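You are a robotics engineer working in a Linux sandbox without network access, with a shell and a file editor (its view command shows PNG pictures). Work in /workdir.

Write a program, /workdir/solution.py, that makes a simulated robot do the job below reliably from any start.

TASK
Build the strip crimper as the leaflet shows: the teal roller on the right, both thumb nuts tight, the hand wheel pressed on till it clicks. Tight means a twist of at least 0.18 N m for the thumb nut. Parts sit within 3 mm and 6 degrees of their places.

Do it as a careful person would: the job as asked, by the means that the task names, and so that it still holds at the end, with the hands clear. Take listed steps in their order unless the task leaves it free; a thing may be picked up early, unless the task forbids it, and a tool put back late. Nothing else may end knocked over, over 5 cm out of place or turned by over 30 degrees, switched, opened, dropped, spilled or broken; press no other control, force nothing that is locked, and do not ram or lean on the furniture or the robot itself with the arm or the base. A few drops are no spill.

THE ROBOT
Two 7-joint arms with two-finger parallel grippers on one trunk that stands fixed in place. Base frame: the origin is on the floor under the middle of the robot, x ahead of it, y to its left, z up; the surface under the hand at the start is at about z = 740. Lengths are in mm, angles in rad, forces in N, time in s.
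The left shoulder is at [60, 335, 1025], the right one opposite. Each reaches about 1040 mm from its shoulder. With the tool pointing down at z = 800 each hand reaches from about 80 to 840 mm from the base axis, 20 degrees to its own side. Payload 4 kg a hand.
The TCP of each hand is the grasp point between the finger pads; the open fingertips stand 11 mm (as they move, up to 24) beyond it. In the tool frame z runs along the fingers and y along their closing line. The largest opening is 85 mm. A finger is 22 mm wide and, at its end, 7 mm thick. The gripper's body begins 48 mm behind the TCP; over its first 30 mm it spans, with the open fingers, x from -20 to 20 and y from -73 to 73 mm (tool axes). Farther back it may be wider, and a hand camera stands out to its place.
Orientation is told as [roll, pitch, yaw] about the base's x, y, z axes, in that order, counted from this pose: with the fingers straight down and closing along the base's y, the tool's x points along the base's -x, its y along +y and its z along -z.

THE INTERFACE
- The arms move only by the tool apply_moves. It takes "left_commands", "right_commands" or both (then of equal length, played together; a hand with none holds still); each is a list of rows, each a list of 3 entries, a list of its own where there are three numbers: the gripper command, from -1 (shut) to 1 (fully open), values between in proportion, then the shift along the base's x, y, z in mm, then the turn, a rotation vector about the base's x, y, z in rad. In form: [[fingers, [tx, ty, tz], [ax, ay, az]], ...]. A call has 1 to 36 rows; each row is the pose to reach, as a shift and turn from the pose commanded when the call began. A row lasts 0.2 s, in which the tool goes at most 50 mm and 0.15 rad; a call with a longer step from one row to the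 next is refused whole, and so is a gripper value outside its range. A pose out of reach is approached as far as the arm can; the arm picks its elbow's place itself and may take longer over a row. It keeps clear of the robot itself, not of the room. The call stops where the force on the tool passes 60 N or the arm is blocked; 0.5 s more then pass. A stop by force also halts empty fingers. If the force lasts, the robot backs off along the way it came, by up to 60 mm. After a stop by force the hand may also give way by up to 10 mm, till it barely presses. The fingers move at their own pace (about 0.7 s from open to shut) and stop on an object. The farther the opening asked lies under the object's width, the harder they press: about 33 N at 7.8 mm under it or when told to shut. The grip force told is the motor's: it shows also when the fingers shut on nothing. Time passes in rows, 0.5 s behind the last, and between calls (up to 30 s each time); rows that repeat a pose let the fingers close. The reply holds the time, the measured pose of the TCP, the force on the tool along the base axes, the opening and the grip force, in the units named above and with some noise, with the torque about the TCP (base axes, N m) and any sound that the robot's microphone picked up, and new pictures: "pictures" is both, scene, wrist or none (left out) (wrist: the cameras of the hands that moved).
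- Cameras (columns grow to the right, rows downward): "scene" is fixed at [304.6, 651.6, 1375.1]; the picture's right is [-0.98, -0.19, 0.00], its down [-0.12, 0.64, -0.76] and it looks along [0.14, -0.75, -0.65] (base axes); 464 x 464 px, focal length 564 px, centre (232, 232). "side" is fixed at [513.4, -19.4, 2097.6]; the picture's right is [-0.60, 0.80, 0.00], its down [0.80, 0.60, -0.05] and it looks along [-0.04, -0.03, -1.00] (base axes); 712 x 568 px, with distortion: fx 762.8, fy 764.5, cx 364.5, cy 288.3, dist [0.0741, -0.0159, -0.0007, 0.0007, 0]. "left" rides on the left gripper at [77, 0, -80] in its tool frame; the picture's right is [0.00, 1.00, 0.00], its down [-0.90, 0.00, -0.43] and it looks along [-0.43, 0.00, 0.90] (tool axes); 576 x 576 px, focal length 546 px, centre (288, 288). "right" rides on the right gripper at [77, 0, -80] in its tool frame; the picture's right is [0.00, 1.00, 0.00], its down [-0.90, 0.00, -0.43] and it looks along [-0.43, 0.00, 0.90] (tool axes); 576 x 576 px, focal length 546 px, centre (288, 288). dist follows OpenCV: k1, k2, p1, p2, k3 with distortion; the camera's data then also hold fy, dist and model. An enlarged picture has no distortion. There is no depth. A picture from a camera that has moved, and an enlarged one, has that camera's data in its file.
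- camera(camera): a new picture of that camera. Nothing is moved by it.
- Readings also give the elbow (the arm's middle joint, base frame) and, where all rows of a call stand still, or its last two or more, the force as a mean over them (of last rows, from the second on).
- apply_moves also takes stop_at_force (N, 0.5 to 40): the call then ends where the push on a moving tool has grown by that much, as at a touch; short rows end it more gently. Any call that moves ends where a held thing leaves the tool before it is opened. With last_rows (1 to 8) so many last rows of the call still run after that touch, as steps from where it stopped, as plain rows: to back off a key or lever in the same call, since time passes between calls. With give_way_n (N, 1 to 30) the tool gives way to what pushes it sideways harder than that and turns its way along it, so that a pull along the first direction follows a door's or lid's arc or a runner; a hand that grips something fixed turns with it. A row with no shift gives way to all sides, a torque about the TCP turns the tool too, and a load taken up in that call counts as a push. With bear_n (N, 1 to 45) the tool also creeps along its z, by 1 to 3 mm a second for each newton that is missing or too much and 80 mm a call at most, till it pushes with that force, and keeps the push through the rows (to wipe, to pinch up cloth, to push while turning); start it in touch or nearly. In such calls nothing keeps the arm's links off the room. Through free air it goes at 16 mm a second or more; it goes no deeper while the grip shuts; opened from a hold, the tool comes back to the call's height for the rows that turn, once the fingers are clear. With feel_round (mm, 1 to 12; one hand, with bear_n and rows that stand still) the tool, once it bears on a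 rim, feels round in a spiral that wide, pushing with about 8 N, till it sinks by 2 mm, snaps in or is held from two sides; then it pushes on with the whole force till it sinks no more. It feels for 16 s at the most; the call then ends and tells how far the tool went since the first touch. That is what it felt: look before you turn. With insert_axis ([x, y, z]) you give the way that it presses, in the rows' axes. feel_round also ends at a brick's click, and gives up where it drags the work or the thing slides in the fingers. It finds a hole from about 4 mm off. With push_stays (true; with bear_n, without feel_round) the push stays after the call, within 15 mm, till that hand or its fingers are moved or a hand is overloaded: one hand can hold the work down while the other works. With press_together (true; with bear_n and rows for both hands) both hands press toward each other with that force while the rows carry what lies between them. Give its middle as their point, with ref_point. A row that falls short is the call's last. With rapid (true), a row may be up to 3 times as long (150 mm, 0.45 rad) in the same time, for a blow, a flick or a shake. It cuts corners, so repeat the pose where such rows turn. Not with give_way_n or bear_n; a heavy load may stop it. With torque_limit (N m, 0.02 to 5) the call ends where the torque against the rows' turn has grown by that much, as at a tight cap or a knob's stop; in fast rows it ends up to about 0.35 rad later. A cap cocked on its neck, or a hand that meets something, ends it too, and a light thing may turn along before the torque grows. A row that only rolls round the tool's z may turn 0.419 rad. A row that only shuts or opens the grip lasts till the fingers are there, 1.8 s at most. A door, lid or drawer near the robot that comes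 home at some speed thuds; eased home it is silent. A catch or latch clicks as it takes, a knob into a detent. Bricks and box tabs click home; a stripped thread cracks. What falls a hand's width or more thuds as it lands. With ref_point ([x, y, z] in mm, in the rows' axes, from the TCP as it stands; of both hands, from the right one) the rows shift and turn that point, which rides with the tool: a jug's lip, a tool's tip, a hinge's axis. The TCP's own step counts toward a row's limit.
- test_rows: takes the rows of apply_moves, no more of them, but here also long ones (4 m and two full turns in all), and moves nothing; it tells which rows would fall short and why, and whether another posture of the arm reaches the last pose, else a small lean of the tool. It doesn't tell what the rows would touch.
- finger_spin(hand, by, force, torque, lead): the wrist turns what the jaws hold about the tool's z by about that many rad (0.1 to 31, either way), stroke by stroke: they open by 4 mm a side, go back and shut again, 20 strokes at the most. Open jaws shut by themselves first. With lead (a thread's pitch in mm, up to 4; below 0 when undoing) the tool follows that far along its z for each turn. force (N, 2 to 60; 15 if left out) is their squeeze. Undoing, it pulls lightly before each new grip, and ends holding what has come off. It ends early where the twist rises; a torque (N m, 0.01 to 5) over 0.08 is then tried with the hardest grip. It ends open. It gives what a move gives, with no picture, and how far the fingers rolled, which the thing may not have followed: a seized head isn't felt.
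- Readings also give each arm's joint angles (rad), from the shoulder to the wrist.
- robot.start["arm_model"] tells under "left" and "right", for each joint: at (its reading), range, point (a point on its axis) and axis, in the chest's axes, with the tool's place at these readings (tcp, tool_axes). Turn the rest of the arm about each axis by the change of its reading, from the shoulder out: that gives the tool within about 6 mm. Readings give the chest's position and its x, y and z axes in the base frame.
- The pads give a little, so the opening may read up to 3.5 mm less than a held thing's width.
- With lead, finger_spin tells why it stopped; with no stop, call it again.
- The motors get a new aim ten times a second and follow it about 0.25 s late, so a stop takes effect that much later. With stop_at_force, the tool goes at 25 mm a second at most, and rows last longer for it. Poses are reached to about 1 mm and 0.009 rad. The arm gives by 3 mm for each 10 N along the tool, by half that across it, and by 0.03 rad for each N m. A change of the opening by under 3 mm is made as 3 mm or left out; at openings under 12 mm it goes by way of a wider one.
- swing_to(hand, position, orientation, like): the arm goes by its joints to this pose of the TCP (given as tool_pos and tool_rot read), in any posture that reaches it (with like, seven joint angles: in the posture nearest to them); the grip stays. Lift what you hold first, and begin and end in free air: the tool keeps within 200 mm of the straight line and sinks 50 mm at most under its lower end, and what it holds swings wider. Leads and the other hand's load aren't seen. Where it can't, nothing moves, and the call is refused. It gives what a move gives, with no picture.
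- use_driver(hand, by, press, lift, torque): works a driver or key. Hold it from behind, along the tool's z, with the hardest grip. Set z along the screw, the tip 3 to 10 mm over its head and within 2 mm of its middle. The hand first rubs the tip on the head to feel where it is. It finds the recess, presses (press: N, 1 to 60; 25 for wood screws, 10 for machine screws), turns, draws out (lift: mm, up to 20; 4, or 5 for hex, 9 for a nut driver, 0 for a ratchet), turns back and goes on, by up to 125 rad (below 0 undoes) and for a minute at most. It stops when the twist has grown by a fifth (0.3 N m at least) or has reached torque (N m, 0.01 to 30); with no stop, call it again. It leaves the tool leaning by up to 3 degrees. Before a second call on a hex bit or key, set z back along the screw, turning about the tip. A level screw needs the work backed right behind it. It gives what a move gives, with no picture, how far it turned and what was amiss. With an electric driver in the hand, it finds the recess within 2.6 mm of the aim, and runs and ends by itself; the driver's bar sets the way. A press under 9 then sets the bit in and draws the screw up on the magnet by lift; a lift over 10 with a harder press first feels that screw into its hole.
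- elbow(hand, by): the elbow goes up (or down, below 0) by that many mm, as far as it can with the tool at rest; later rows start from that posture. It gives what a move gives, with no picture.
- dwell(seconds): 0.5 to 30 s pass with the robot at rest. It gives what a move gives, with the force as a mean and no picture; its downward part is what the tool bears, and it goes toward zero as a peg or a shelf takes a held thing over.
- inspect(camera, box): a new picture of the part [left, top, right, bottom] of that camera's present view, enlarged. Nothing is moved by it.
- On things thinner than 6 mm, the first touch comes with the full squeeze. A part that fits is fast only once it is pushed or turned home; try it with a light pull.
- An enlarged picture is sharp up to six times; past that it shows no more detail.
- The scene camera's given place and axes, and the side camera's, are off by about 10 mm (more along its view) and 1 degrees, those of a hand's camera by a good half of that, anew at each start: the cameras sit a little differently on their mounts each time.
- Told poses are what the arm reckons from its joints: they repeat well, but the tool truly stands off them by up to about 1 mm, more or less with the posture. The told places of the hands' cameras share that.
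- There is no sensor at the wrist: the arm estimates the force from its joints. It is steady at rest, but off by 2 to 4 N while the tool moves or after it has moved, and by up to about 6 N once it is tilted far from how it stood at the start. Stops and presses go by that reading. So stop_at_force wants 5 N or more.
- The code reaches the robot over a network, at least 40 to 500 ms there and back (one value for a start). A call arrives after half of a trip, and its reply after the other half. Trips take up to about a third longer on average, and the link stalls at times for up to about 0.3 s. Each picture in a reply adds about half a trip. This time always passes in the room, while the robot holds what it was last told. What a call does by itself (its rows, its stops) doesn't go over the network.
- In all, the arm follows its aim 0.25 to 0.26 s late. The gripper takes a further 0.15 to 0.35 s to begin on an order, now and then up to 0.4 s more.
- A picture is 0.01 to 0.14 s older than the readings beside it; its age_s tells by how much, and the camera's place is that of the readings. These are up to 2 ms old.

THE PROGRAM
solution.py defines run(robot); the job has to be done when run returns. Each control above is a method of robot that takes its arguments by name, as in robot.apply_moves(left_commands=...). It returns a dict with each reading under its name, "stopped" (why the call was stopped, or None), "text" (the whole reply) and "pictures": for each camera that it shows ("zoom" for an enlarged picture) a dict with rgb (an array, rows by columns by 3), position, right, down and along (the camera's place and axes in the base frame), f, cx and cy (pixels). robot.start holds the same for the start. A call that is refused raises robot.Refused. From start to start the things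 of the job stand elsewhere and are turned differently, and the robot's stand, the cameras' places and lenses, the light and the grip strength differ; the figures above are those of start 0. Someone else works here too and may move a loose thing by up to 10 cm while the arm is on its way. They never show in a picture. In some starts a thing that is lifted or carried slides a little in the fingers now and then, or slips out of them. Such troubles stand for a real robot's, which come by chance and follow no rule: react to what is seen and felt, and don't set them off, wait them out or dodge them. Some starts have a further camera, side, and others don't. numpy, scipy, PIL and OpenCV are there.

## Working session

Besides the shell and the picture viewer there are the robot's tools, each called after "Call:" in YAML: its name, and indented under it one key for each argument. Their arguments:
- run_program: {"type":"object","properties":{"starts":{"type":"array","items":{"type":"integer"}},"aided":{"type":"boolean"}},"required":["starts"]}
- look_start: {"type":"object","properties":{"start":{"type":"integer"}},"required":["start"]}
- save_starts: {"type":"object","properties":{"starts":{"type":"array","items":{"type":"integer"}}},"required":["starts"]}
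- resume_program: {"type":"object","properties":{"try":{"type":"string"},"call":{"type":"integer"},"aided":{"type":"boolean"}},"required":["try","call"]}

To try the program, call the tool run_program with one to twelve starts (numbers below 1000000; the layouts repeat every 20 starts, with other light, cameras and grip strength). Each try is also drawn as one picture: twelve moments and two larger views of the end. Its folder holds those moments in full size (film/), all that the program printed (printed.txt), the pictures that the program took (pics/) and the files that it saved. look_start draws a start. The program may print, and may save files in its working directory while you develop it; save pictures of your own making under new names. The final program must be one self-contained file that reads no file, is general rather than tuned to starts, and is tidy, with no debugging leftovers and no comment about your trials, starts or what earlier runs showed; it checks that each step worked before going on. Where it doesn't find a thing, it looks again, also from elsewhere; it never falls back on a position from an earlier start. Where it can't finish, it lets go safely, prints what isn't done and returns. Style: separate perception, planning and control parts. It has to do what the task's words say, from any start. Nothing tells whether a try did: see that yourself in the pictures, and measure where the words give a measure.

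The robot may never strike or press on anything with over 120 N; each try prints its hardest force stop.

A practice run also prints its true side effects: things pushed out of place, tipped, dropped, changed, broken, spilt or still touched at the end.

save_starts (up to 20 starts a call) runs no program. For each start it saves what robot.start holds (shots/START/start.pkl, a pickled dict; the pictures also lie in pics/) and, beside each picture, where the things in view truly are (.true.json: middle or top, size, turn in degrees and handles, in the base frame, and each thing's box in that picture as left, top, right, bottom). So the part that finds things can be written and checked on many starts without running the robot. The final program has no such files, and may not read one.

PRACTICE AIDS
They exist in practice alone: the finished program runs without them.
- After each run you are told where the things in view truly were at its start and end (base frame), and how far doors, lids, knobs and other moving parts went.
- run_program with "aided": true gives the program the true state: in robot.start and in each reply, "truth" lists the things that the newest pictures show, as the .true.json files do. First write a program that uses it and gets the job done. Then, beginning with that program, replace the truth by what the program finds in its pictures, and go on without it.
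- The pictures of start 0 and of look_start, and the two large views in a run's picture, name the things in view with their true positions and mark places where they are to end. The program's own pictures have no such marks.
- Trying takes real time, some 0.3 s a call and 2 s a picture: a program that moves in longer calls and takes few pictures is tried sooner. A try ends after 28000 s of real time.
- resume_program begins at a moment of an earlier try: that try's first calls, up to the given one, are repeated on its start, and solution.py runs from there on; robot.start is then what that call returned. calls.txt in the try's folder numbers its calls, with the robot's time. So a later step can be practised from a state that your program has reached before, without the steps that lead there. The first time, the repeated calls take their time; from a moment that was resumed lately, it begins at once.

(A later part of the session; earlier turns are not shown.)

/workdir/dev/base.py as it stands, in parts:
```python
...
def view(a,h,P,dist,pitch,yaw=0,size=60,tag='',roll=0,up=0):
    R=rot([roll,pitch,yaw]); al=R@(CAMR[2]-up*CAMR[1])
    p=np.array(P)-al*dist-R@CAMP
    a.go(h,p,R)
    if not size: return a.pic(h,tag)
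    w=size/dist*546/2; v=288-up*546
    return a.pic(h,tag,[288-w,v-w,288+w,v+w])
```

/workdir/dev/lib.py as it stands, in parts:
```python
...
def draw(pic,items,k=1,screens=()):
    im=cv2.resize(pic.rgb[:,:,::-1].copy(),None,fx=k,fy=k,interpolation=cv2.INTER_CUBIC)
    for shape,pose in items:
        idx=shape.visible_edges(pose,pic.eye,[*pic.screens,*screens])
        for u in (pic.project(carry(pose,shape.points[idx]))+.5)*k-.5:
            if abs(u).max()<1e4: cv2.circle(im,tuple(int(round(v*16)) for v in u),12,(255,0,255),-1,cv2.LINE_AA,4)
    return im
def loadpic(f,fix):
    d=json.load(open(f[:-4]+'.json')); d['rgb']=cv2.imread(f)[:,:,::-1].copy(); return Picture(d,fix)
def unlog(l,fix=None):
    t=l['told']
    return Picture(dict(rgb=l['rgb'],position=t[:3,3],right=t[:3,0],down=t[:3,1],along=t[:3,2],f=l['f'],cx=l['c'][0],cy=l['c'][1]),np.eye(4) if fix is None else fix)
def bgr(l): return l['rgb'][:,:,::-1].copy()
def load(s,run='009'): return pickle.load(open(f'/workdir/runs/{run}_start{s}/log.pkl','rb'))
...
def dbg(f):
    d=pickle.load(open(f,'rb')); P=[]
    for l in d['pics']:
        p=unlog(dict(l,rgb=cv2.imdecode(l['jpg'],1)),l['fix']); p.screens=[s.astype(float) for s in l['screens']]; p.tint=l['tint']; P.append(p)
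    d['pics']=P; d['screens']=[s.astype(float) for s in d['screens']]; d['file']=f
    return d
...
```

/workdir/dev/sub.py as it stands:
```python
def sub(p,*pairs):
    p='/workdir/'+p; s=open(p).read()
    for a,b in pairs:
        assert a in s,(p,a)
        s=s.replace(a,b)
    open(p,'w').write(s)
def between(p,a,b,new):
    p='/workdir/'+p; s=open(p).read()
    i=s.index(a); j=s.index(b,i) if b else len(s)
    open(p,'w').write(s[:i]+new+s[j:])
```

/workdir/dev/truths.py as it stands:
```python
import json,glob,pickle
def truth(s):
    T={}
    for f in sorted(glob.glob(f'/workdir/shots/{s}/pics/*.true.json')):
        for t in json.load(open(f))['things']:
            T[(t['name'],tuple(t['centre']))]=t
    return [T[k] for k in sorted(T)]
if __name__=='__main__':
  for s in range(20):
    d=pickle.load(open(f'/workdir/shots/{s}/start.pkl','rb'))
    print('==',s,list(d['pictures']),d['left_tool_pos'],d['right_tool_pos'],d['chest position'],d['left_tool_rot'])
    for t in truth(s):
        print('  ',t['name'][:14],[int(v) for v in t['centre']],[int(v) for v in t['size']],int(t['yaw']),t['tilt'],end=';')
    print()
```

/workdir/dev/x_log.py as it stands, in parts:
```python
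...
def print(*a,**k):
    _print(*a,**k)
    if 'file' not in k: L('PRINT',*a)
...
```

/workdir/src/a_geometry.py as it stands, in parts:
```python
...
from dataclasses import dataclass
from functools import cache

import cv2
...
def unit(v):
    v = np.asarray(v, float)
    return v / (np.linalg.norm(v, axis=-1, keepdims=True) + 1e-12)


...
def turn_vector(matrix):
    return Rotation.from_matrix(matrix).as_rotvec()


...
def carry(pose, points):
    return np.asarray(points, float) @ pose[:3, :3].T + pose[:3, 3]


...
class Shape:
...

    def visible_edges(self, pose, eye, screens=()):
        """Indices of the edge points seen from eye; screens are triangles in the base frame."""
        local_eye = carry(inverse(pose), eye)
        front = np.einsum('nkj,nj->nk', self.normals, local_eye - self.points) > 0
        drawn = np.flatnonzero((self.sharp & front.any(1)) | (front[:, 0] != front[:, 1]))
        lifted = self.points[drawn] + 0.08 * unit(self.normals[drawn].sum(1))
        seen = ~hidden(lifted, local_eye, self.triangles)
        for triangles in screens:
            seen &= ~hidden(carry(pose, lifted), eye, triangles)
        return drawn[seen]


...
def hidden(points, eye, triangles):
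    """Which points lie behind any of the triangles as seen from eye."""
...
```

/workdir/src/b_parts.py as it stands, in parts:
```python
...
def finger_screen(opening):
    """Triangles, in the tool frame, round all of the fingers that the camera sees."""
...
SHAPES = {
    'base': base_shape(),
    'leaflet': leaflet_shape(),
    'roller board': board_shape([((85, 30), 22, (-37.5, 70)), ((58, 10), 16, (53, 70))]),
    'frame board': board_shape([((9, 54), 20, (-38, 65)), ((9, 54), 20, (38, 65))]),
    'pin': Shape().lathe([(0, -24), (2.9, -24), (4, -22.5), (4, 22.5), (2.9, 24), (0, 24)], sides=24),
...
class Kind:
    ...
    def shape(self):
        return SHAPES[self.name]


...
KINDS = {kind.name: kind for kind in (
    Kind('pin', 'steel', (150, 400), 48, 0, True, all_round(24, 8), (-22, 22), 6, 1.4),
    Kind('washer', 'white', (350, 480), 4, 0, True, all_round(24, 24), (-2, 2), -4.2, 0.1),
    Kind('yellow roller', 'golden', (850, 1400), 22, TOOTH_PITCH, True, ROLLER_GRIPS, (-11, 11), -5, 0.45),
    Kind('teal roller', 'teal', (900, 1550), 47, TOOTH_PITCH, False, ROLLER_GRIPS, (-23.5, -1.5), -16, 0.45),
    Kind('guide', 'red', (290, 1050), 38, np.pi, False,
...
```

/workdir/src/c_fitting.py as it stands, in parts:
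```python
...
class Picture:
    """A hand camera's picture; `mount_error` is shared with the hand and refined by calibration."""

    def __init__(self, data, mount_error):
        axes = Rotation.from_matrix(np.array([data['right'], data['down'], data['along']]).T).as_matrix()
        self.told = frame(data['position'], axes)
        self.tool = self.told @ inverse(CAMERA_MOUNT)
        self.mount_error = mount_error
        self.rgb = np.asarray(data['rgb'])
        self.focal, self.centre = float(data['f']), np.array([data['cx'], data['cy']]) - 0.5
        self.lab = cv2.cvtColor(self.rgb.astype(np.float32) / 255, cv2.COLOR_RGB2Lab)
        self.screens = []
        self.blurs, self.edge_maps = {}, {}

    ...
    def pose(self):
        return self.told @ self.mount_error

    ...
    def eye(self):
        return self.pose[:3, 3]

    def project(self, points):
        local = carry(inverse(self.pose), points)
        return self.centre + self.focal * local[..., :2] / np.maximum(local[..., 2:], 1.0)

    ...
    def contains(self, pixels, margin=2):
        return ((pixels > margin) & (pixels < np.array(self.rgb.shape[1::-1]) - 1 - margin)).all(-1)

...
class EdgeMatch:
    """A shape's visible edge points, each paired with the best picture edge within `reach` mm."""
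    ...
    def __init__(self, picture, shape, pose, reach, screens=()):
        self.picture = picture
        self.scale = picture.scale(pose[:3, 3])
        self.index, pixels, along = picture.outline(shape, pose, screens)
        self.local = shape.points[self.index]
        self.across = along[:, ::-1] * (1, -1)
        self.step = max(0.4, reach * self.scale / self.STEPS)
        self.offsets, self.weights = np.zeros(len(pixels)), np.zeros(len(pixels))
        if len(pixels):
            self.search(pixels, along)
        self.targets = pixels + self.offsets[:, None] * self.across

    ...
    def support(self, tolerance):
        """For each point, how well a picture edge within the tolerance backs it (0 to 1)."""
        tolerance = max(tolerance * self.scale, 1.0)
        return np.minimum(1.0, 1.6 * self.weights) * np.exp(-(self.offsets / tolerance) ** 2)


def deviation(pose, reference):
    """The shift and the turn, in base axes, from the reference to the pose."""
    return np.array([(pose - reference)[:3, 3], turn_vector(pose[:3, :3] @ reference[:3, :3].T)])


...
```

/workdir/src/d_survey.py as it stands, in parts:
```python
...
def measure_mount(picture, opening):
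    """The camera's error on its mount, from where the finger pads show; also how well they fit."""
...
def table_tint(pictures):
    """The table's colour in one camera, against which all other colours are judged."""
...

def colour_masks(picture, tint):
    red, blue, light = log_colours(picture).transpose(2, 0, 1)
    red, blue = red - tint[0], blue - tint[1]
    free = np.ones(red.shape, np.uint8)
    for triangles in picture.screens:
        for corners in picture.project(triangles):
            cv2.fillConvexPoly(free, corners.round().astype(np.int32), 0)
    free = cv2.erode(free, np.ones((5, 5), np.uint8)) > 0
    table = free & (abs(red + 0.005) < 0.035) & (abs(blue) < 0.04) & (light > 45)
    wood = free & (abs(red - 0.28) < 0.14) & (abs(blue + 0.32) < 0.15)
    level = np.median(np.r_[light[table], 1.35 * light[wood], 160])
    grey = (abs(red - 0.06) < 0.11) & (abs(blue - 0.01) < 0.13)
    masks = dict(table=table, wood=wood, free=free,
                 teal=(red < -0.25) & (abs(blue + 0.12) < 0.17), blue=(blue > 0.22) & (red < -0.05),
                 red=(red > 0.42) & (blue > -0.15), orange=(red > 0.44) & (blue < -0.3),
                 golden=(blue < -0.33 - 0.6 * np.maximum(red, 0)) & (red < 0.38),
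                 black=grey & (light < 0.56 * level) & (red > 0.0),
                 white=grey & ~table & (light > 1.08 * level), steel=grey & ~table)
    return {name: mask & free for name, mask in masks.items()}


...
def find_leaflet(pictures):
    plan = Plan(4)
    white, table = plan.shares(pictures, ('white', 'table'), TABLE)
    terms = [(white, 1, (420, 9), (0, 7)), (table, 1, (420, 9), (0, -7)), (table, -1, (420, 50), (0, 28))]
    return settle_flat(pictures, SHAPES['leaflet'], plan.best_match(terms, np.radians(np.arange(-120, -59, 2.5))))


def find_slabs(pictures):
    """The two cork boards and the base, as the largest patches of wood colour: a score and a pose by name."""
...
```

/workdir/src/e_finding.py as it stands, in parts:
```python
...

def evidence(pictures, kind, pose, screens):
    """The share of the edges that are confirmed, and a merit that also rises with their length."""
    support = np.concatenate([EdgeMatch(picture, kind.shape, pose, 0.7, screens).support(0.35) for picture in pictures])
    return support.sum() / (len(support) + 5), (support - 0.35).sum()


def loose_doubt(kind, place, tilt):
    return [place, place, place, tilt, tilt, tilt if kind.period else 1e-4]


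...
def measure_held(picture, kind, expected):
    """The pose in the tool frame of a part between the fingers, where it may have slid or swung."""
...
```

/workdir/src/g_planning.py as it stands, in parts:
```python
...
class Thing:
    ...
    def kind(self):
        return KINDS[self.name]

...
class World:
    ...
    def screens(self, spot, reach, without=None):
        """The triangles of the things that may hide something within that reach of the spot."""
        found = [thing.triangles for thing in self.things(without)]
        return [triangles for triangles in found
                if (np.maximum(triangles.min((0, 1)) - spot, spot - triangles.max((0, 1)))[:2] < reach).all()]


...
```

```bash
cd /workdir && python - <<'E'
import sys; sys.path.insert(0,'dev')
from sub import *
sub('src/a_geometry.py',("from functools import cache\n","from functools import cache, cached_property\n"),
("""    def visible_edges(self""",'''    @cached_property
    def surface(self):
        """Points spread evenly over the faces, and their normals."""
        count, (a, b, c) = 300, self.triangles.transpose(1, 0, 2)
        normals = np.cross(b - a, c - a)
        total = np.cumsum(np.linalg.norm(normals, axis=1))
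        index = np.searchsorted(total, (np.arange(count) + 0.5) * total[-1] / count)
        shares = np.random.default_rng(0).dirichlet((1, 1, 1), count)
        return (self.triangles[index] * shares[..., None]).sum(1), unit(normals[index])

    def visible_edges(self'''))
sub('src/c_fitting.py',("def __init__(self, data, mount_error):","def __init__(self, data, mount_error, tint):"),
("        self.mount_error = mount_error\n","        self.mount_error, self.tint = mount_error, tint\n"),
("""    def project(self, points):""",'''    @cached_property
    def masks(self):
        return colour_masks(self)

    def project(self, points):'''),
("        self.local = shape.points[self.index]\n","        self.pixels, self.local = pixels, shape.points[self.index]\n"),
('''def deviation(pose''','''    def extents(self):
        """For each point, the share that it has to itself of its little square of the picture."""
        squares = np.floor(self.pixels / (1.5 * self.scale)) @ (1, 1000)
        _, square, counts = np.unique(squares, return_inverse=True, return_counts=True)
        return 1 / counts[square]


def deviation(pose'''),("tolerance) ** 2)\n\n\n    def extents","tolerance) ** 2)\n\n    def extents"))
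sub('src/d_survey.py',("def colour_masks(picture, tint):","def colour_masks(picture):"),("red - tint[0], blue - tint[1]","red - picture.tint[0], blue - picture.tint[1]"))
between('src/e_finding.py','def evidence(','def loose_doubt','''def colour_share(pictures, kind, pose, screens):
    """The share of the part's visible faces that show its colour; None if too little of it is in view."""
    points, normals = kind.shape.surface
    points, normals = carry(pose, points + 0.1 * normals), normals @ pose[:3, :3].T
    matching = total = 0.0
    for picture in pictures:
        pixels, facing = picture.project(points), (normals * unit(picture.eye - points)).sum(1)
        seen = np.flatnonzero(picture.contains(pixels) & (facing > 0.15))
        for triangles in (carry(pose, kind.shape.triangles), *screens):
            seen = seen[~hidden(points[seen], picture.eye, triangles)]
        column, row = pixels[seen].round().astype(int).T
        matching += facing[seen] @ picture.masks[kind.colour][row, column]
        total += facing[seen] @ picture.masks['free'][row, column]
    return matching / total if total > 5 else None


def evidence(pictures, kind, pose, screens):
    """The share of the edges that are confirmed, and a merit that also rises with their length."""
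    matches = [EdgeMatch(picture, kind.shape, pose, 0.7, screens) for picture in pictures]
    support = np.concatenate([match.support(0.35) for match in matches])
    extents = np.concatenate([match.extents() for match in matches])
    return extents @ support / (extents.sum() + 4), extents @ (support - 0.35)


''')
sub('dev/lib.py',("cy=l['c'][1]),np.eye(4) if fix is None else fix)","cy=l['c'][1]),np.eye(4) if fix is None else fix,l.get('tint'))"),("return Picture(d,fix)","return Picture(d,fix,None)"),
("    d['pics']=P;","""    if P[0].tint is None:
        sf=glob.glob(os.path.dirname(f)+'/state_*.pkl')
        if sf:
            H=pickle.load(open(sf[0],'rb'))['hands']
            for p in P: p.tint=min(H,key=lambda h:abs(h['mount_error']-p.mount_error).sum())['tint']
    d['pics']=P;"""))
E
cat > dev/t11.py <<'E'
from lib import *
import collections
R=collections.defaultdict(list)
for run in sorted(glob.glob('/workdir/runs/01[01]_start*')):
    if not glob.glob(run+'/state_*'): continue
    for f in sorted(glob.glob(run+'/d*.pkl')):
        tag=f.split('/')[-1][5:-4].split('_')
        if len(tag)<2: continue
        d=dbg(f); k=KINDS[d['kind']]
        R[tag[0],k.name].append((evidence(d['pics'],k,d['pose'],d['screens'])[0],colour_share(d['pics'],k,d['pose'],d['screens']) or 0,f[14:].replace('_start','s')[:10]))
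for key in sorted(R):
    v=R[key]; a=np.array([x[:2] for x in v])
    print(key,len(v),'edge',np.percentile(a[:,0],[10,50]).round(2),'col',np.percentile(a[:,1],[10,50]).round(2),'worst',[(round(float(x[0]),2),round(float(x[1]),2),x[2]) for x in sorted(v,key=lambda x:x[0]*x[1])[:3]])
E
cd dev && time python t11.py
```

```text
('built', 'guide') 8 edge [0.55 0.59] col [0.52 0.72] worst [(0.69, 0.51, '011s7/d078'), (0.69, 0.53, '011s4/d078'), (0.59, 0.64, '011s8/d070')]
('built', 'nut') 5 edge [0.68 0.74] col [0.52 0.85] worst [(0.74, 0.43, '011s4/d118'), (0.77, 0.66, '011s3/d115'), (0.66, 0.85, '011s7/d118')]
('built', 'pin') 14 edge [0.78 0.81] col [0.26 0.28] worst [(0.76, 0.23, '011s8/d030'), (0.78, 0.27, '011s0/d022'), (0.85, 0.25, '010s1/d022')]
('built', 'plate') 3 edge [0.84 0.84] col [0.94 0.96] worst [(0.83, 0.94, '011s3/d107'), (0.85, 0.96, '011s4/d102'), (0.84, 0.99, '011s7/d102')]
('built', 'spacer') 7 edge [0.48 0.5 ] col [0.59 0.75] worst [(0.47, 0.51, '011s4/d094'), (0.49, 0.63, '011s3/d099'), (0.53, 0.71, '011s7/d094')]
('built', 'teal roller') 5 edge [0.69 0.74] col [0.59 0.75] worst [(0.73, 0.56, '011s8/d062'), (0.67, 0.78, '011s3/d062'), (0.8, 0.65, '010s2/d062')]
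('built', 'washer') 12 edge [0.67 0.69] col [0.01 0.07] worst [(0.67, 0.0, '011s7/d046'), (0.67, 0.01, '010s1/d038'), (0.73, 0.02, '011s7/d038')]
('built', 'wheel') 1 edge [0.77 0.77] col [0.97 0.97] worst [(0.77, 0.97, '011s3/d136')]
('built', 'yellow roller') 5 edge [0.79 0.82] col [0.7  0.86] worst [(0.8, 0.7, '011s3/d054'), (0.83, 0.69, '011s4/d054'), (0.82, 0.86, '011s8/d054')]
('confirm', 'guide') 22 edge [0.62 0.68] col [0.33 0.43] worst [(0.65, 0.23, '011s8/d064'), (0.69, 0.28, '011s8/d063'), (0.6, 0.32, '011s3/d072')]
('confirm', 'nut') 16 edge [0.64 0.73] col [0.72 0.92] worst [(0.37, 0.48, '011s7/d109'), (0.62, 0.73, '011s4/d112'), (0.68, 0.72, '011s4/d111')]
('confirm', 'pin') 28 edge [0.68 0.74] col [0.25 0.27] worst [(0.67, 0.25, '011s0/d024'), (0.72, 0.23, '011s7/d016'), (0.68, 0.25, '011s3/d024')]
('confirm', 'plate') 6 edge [0.81 0.85] col [0.92 0.93] worst [(0.78, 0.94, '011s7/d096'), (0.84, 0.92, '011s4/d096'), (0.84, 0.93, '011s3/d101')]
('confirm', 'spacer') 20 edge [0.53 0.6 ] col [0.48 0.81] worst [(0.53, 0.46, '011s3/d080'), (0.58, 0.48, '011s8/d080'), (0.56, 0.51, '011s7/d088')]
('confirm', 'teal roller') 10 edge [0.67 0.75] col [0.77 0.79] worst [(0.7, 0.77, '011s7/d056'), (0.67, 0.82, '011s3/d055'), (0.65, 0.84, '011s3/d056')]
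('confirm', 'washer') 30 edge [0.72 0.79] col [0.84 0.91] worst [(0.64, 0.88, '011s3/d032'), (0.72, 0.8, '010s1/d032'), (0.67, 0.91, '011s0/d032')]
('confirm', 'wheel') 6 edge [0.74 0.76] col [1. 1.] worst [(0.73, 1.0, '011s4/d120'), (0.74, 1.0, '011s4/d123'), (0.74, 1.0, '011s3/d130')]
('confirm', 'yellow roller') 10 edge [0.75 0.79] col [0.89 0.96] worst [(0.78, 0.91, '011s4/d048'), (0.75, 0.96, '010s2/d048'), (0.85, 0.86, '011s4/d047')]
('held', 'guide') 39 edge [0.53 0.61] col [0.34 0.95] worst [(0.66, 0.15, '011s4/d073'), (0.55, 0.26, '011s7/d076'), (0.6, 0.27, '011s4/d076')]
('held', 'nut') 19 edge [0.63 0.71] col [0.79 0.87] worst [(0.71, 0.67, '011s7/d105'), (0.57, 0.87, '011s4/d113'), (0.61, 0.83, '011s7/d113')]
('held', 'pin') 42 edge [0.61 0.67] col [0.21 0.39] worst [(0.66, 0.19, '011s0/d020'), (0.72, 0.18, '011s7/d020'), (0.66, 0.2, '011s0/d028')]
('held', 'plate') 9 edge [0.74 0.78] col [0.92 0.93] worst [(0.71, 0.92, '011s7/d097'), (0.74, 0.93, '011s3/d102'), (0.77, 0.92, '011s7/d098')]
('held', 'spacer') 26 edge [0.34 0.41] col [0.71 0.84] worst [(0.34, 0.67, '011s8/d090'), (0.35, 0.8, '011s4/d090'), (0.33, 0.87, '011s3/d081')]
('held', 'teal roller') 15 edge [0.62 0.73] col [0.63 0.73] worst [(0.69, 0.69, '011s8/d058'), (0.69, 0.71, '011s8/d060'), (0.79, 0.63, '010s2/d060')]
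('held', 'washer') 37 edge [0.59 0.65] col [0. 0.] worst [(0.7, 0.0, '010s1/d034'), (0.74, 0.0, '010s1/d036'), (0.7, 0.0, '010s2/d034')]
('held', 'wheel') 3 edge [0.72 0.72] col [0.94 0.94] worst [(0.72, 0.94, '011s3/d134'), (0.75, 0.94, '011s3/d132'), (0.72, 0.98, '011s3/d131')]
('held', 'yellow roller') 15 edge [0.71 0.77] col [0.39 0.82] worst [(0.78, 0.37, '011s4/d050'), (0.75, 0.4, '011s3/d052'), (0.76, 0.4, '011s3/d050')]
('part', 'guide') 15 edge [0.62 0.68] col [0.46 0.58] worst [(0.59, 0.45, '011s3/d004'), (0.65, 0.44, '010s1/d004'), (0.66, 0.47, '011s7/d004')]
('part', 'nut') 18 edge [0.6  0.74] col [0.55 0.93] worst [(0.58, 0.0, '011s7/d008'), (0.24, 0.0, '011s7/d119'), (0.68, 0.79, '011s4/d007')]
('part', 'pin') 14 edge [0.69 0.74] col [0.24 0.25] worst [(0.62, 0.24, '011s3/d014'), (0.69, 0.22, '011s7/d013'), (0.72, 0.24, '011s8/d013')]
('part', 'plate') 12 edge [0.86 0.89] col [0.91 0.91] worst [(0.46, 0.66, '010s2/d086'), (0.86, 0.91, '011s0/d002'), (0.87, 0.91, '011s8/d095')]
('part', 'spacer') 18 edge [0.54 0.64] col [0.44 0.67] worst [(0.63, 0.0, '010s2/d088'), (0.26, 0.13, '010s2/d085'), (0.54, 0.58, '011s0/d012')]
('part', 'teal roller') 7 edge [0.66 0.69] col [0.79 0.85] worst [(0.65, 0.78, '011s7/d001'), (0.69, 0.8, '011s8/d001'), (0.68, 0.87, '011s0/d001')]
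('part', 'washer') 15 edge [0.68 0.75] col [0.88 0.88] worst [(0.63, 0.88, '011s0/d010'), (0.68, 0.88, '010s2/d010'), (0.72, 0.85, '011s8/d010')]
('part', 'wheel') 8 edge [0.71 0.85] col [0.97 1.  ] worst [(0.57, 0.99, '011s0/d005'), (0.76, 1.0, '011s4/d121'), (0.83, 1.0, '010s1/d005')]
('part', 'yellow roller') 7 edge [0.71 0.78] col [0.93 0.98] worst [(0.66, 0.92, '011s3/d006'), (0.74, 0.98, '010s2/d006'), (0.78, 0.95, '011s8/d006')]
real	0m21.214s
user	0m20.506s
sys	0m1.657s
```

```bash
cd /workdir && python dev/mont.py 2 760 runs/011_start7/d008*.jpg runs/010_start2/d088*.jpg runs/010_start2/d086*.jpg runs/011_start0/d005*.jpg runs/011_start7/d119*.jpg runs/011_start7/d109*.jpg; cat dev/mont.py
```

```text
import cv2,numpy as np,glob,sys,os
def mont(fs,out='/workdir/dev/m.png',cols=3,size=480,flip=False):
    ims=[]
    for f in fs:
        im=cv2.imread(f) if isinstance(f,str) else f
        if flip: im=im[::-1,::-1]
        k=size/max(im.shape[:2]); im=cv2.resize(im,None,fx=k,fy=k,interpolation=cv2.INTER_AREA if k<1 else cv2.INTER_CUBIC)
        c=np.zeros((size,size,3),np.uint8); c[:im.shape[0],:im.shape[1]]=im[:size,:size]
        if isinstance(f,str): cv2.putText(c,os.path.basename(f)[:-4],(4,14),0,.45,(0,255,255),1)
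        ims.append(c)
    while len(ims)%cols: ims.append(np.zeros_like(ims[0]))
    cv2.imwrite(out,np.vstack([np.hstack(ims[i:i+cols]) for i in range(0,len(ims),cols)]))
if __name__=='__main__':
    mont(sys.argv[3:],cols=int(sys.argv[1]),size=int(sys.argv[2]))
```

View /workdir/dev/m.png

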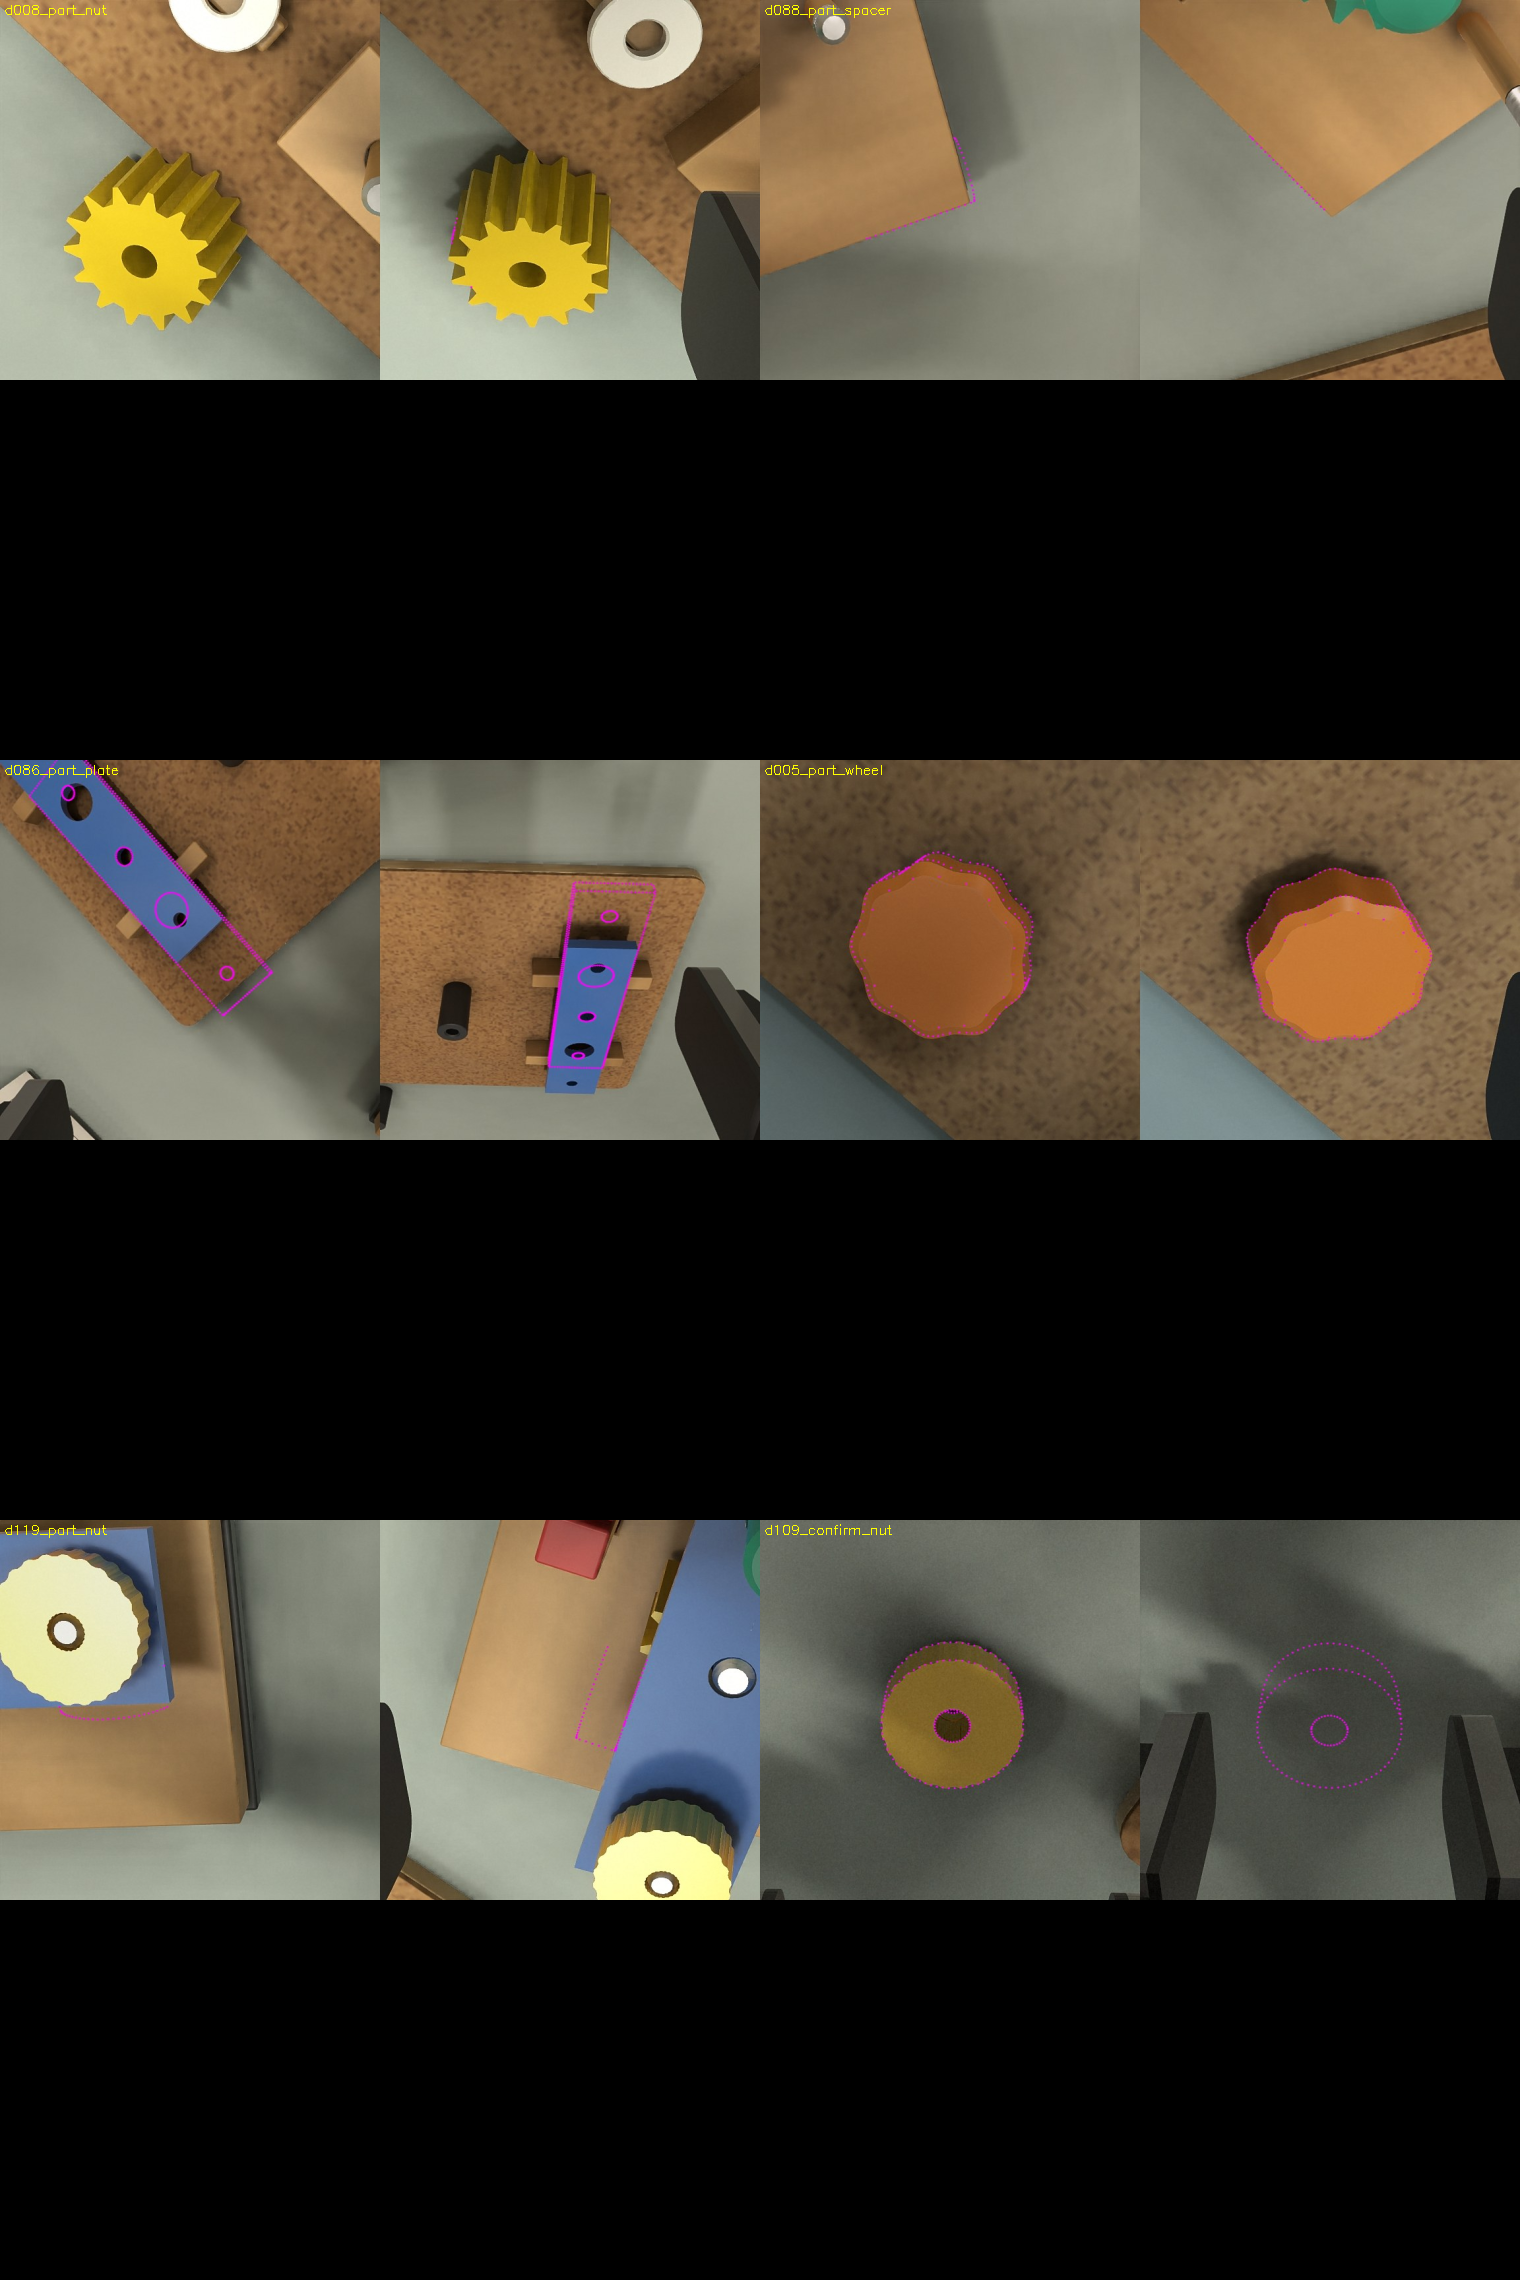

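```bash
cd /workdir && cat > dev/mont.py <<'E'
import cv2,numpy as np,glob,sys,os
def mont(fs,out='/workdir/dev/m.png',cols=3,size=480,flip=False):
    ims=[]
    for f in fs:
        im=cv2.imread(f) if isinstance(f,str) else f
        if flip: im=im[::-1,::-1]
        k=size/im.shape[0]; im=cv2.resize(im,None,fx=k,fy=k,interpolation=cv2.INTER_AREA if k<1 else cv2.INTER_CUBIC).copy()
        if isinstance(f,str): cv2.putText(im,f.replace('/workdir/','').replace('runs/','')[:-4],(4,14),0,.45,(0,255,255),1)
        ims.append(im)
    rows=[[]]
    for im in ims:
        if rows[-1] and sum(i.shape[1] for i in rows[-1])+im.shape[1]>cols*size+9: rows.append([])
        rows[-1].append(im)
    rows=[np.hstack(r) for r in rows]; W=max(r.shape[1] for r in rows)
    cv2.imwrite(out,np.vstack([np.pad(r,((0,0),(0,W-r.shape[1]),(0,0))) for r in rows]))
if __name__=='__main__':
    mont(sys.argv[3:],cols=int(sys.argv[1]),size=int(sys.argv[2]))
E
cat > dev/t12.py <<'E'
from lib import *
for run in sorted(glob.glob('/workdir/runs/'+(sys.argv[1] if len(sys.argv)>1 else '011')+'_start*')):
    prev=''
    for f in sorted(glob.glob(run+'/d*.pkl')):
        if 'held_' in f:
            d=dbg(f); k=KINDS[d['kind']]
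            if 'confirm' in prev: st=d['start']
            s,p=measure_held(d['pics'][0],k,st)
            dv=deviation(p,st).ravel()*[1,1,1,57,57,57]
            if np.linalg.norm(dv[:3])>1.5 or abs(dv[3:]).max()>2 or s<.38: print(f[14:-4],'%.2f'%s,dv.round(1),'col %.2f'%(colour_share(d['pics'],k,d['pics'][0].tool@p,()) or 0),flush=True)
        prev=f
E
cd dev && time python t12.py 01[01]
```

```text
010_start2/d076_held_guide 0.69 [-1.   0.2  2.  -0.2  1.1  0.5] col 0.92
010_start2/d077_held_guide 0.68 [-1.  -0.   2.2 -0.9  1.3 -0.1] col 0.98
010_start2/d079_held_guide 0.64 [-1.6 -0.1  3.  -0.4  1.9  0.4] col 0.91
010_start2/d081_held_guide 0.65 [-1.6 -0.1  3.  -0.3  1.8  0.3] col 0.93
010_start2/d083_held_guide 0.68 [-1.2 -0.1  2.6 -0.5  1.4 -0.2] col 0.93
011_start3/d089_held_spacer 0.37 [-0.4 -0.  -0.4  0.  -0.   0.1] col 0.80
real	0m50.974s
user	0m50.891s
sys	0m0.460s
```

```bash
cd /workdir && cat runs/011_start6/log.txt | cut -c1-200 | head -12; ls runs/011_start6/pics | grep png | tr '\n' ' '; cat dev/t3.py; python - <<'E'
import sys; sys.path.insert(0,'dev')
from truths import truth
for s in range(20):
    print(s,[(t['name'][-8:],[int(v) for v in t['centre'][:2]],int(t['yaw'])) for t in truth(s) if any(k in t['name'] for k in('board','leaflet'))])
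E
```

```text
[9 16s] mount 0.87
[13 21s] mount 0.68
[42 55s] slabs [('roller board', 0.37, [447.0, -431.0], -90), ('frame board', 0.29, [439.0, 83.0], -93), ('base', 0.77, [484.0, -178.0], -86)]
[42 55s] PRINT Traceback (most recent call last):
  File "solution.py", line 1783, in run
    if not globals().get('RESUME'): return _run(Spy(robot))
                                           ~~~~^^^^^^^^^^^^
  File "solution.py", line 1705, in run
    job.prepare()
    ~~~~~~~~~~~^^
  File "solution.py", line 1680, in prepare
    self.survey(0)
000_left.png 000_right.png 000_scene.png 000_side.png 011_zoom.png 016_zoom.png 021_left.png 023_left.png 026_left.png 028_left.png 030_left.png 033_left.png 039_right.png 041_right.png 044_right.png 046_right.png 048_right.png 051_right.png from lib import *
import time
OUT={}
for st in STARTS:
    D=load(st); P=pics(st,'survey',D); t0=time.time()
    tint={h:table_tint([p for p in P if p.h==h]) for h in('left','right')}
    for p in P: p.masks=colour_masks(p,tint[p.h])
    sc,L=find_leaflet(P)
    for p in P:
        p.screens.append(carry(L,SHAPES['leaflet'].triangles)); p.masks=colour_masks(p,tint[p.h])
    F=find_slabs(P)
    print(st,round(sc,2),[(n,round(v[0],2),v[1][:2,3].round().tolist()) for n,v in F.items()],round(time.time()-t0))
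    OUT[st]=dict(tint=tint,leaflet=L,**{n:v[1] for n,v in F.items()})
    for n,k in KINDS.items():
        T=[np.array(t['centre']) for t in D['truth'] if NAMES.get(t['name'])==n]
        S=sightings(P,k)
        print('  ',n,' '.join('%.2f:%s'%(m,(lambda d:'%d'%d if d<25 else 'X%s'%s[:2].astype(int).tolist())(min(np.linalg.norm((s-t)[:2]) for t in T))) for m,s in S[:4]),end=';')
    print()
pickle.dump(OUT,open('layout.pkl','wb'))
0 [('me parts', [450, -280], -90)]
1 [(' rollers', [400, 280], -90)]
2 [('me parts', [450, -380], -90)]
3 [(' rollers', [422, 200], -100)]
4 [(' rollers', [462, 279], -77)]
5 [('me parts', [398, -379], -90)]
6 [('me parts', [450, -430], -90)]
7 [('me parts', [550, -280], -90)]
8 [(' rollers', [441, 229], -90)]
9 [('me parts', [550, -280], -90)]
10 [(' rollers', [485, 163], -89)]
11 [(' rollers', [500, 280], -90)]
12 [(' rollers', [441, 266], -92)]
13 [(' rollers', [501, 174], -92)]
14 [('me parts', [550, -280], -90)]
15 [(' rollers', [466, 181], -78)]
16 [(' rollers', [437, 220], -86)]
17 [(' leaflet', [656, -43], -81)]
18 [('me parts', [450, -273], -90)]
19 [('me parts', [400, -230], -90)]
```

```bash
cd /workdir && grep -h "mount" runs/01[01]*/log.txt | tr '\n' ' '; cat > dev/t13.py <<'E'
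from lib import *
R='/workdir/runs/011_start6/pics/'
fix={}
for n in('011','016'):
    p=loadpic(R+n+'_zoom.png',np.eye(4)); side='left' if p.eye[1]>0 else 'right'
    for op in(60,60.4,59.6,):
        e,s=measure_mount(p,op); print(side,op,s,e[:3,3],turn_vector(e[:3,:3])*57)
    fix[side]=e
P=[]
for side in('left','right'):
    own=[loadpic(f,fix[side]) for f in sorted(glob.glob(R+'0[1-9]*_'+side+'.png'))]
    t=table_tint(own)
    for p in own: p.tint=t; p.screens=[carry(p.tool,finger_screen(85))]
    P+=own
sc,L=find_leaflet(P); print(sc,L[:3,3])
for p in P: p.screens.append(carry(L,SHAPES['leaflet'].triangles)); p.masks=colour_masks(p)
F=find_slabs(P); print({n:(v[0],v[1][:3,3]) for n,v in F.items()})
mont([draw(p,[(SHAPES[n],v[1]) for n,v in F.items()]) for p in P[::2]],cols=3,size=500)
E
cd dev && python t13.py
```

```text
[4 5s] mount 0.89 [7 11s] mount 0.79 [9 18s] mount 0.88 [13 25s] mount 0.89 [4 6s] mount 0.87 [7 12s] mount 0.83 [4 6s] mount 0.92 [7 11s] mount 0.83 [5 7s] mount 0.88 [8 12s] mount 0.88 [9 16s] mount 0.87 [13 21s] mount 0.68 [4 5s] mount 0.90 [7 10s] mount 0.90 [4 6s] mount 0.87 [7 10s] mount 0.86 right 60 0.7082257347328562 [-1.179  5.18  -5.325] [-0.001 -0.378  0.375]
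right 60.4 0.6344422889115547 [-1.228  5.064 -5.985] [ 0.006 -0.359  0.366]
right 59.6 0.7831772595839868 [-1.084  5.334 -4.681] [ 0.018 -0.408  0.423]
left 60 0.760586207893037 [-3.083 -2.167 -1.702] [-0.503 -0.396 -0.369]
left 60.4 0.6838277056319697 [-3.058 -2.303 -2.322] [-0.484 -0.41  -0.346]
left 59.6 0.8520552287330506 [-3.109 -2.072 -1.061] [-0.545 -0.388 -0.409]
0.7960023004015452 [ 628.202 -170.682  740.994]
{'roller board': (0.6761644263597157, array([450.363,  82.563, 740.034])), 'frame board': (0.5066003253578735, array([ 448.891, -430.899,  739.828])), 'base': (0.8584369038864949, array([ 483.721, -178.206,  764.4  ]))}
```

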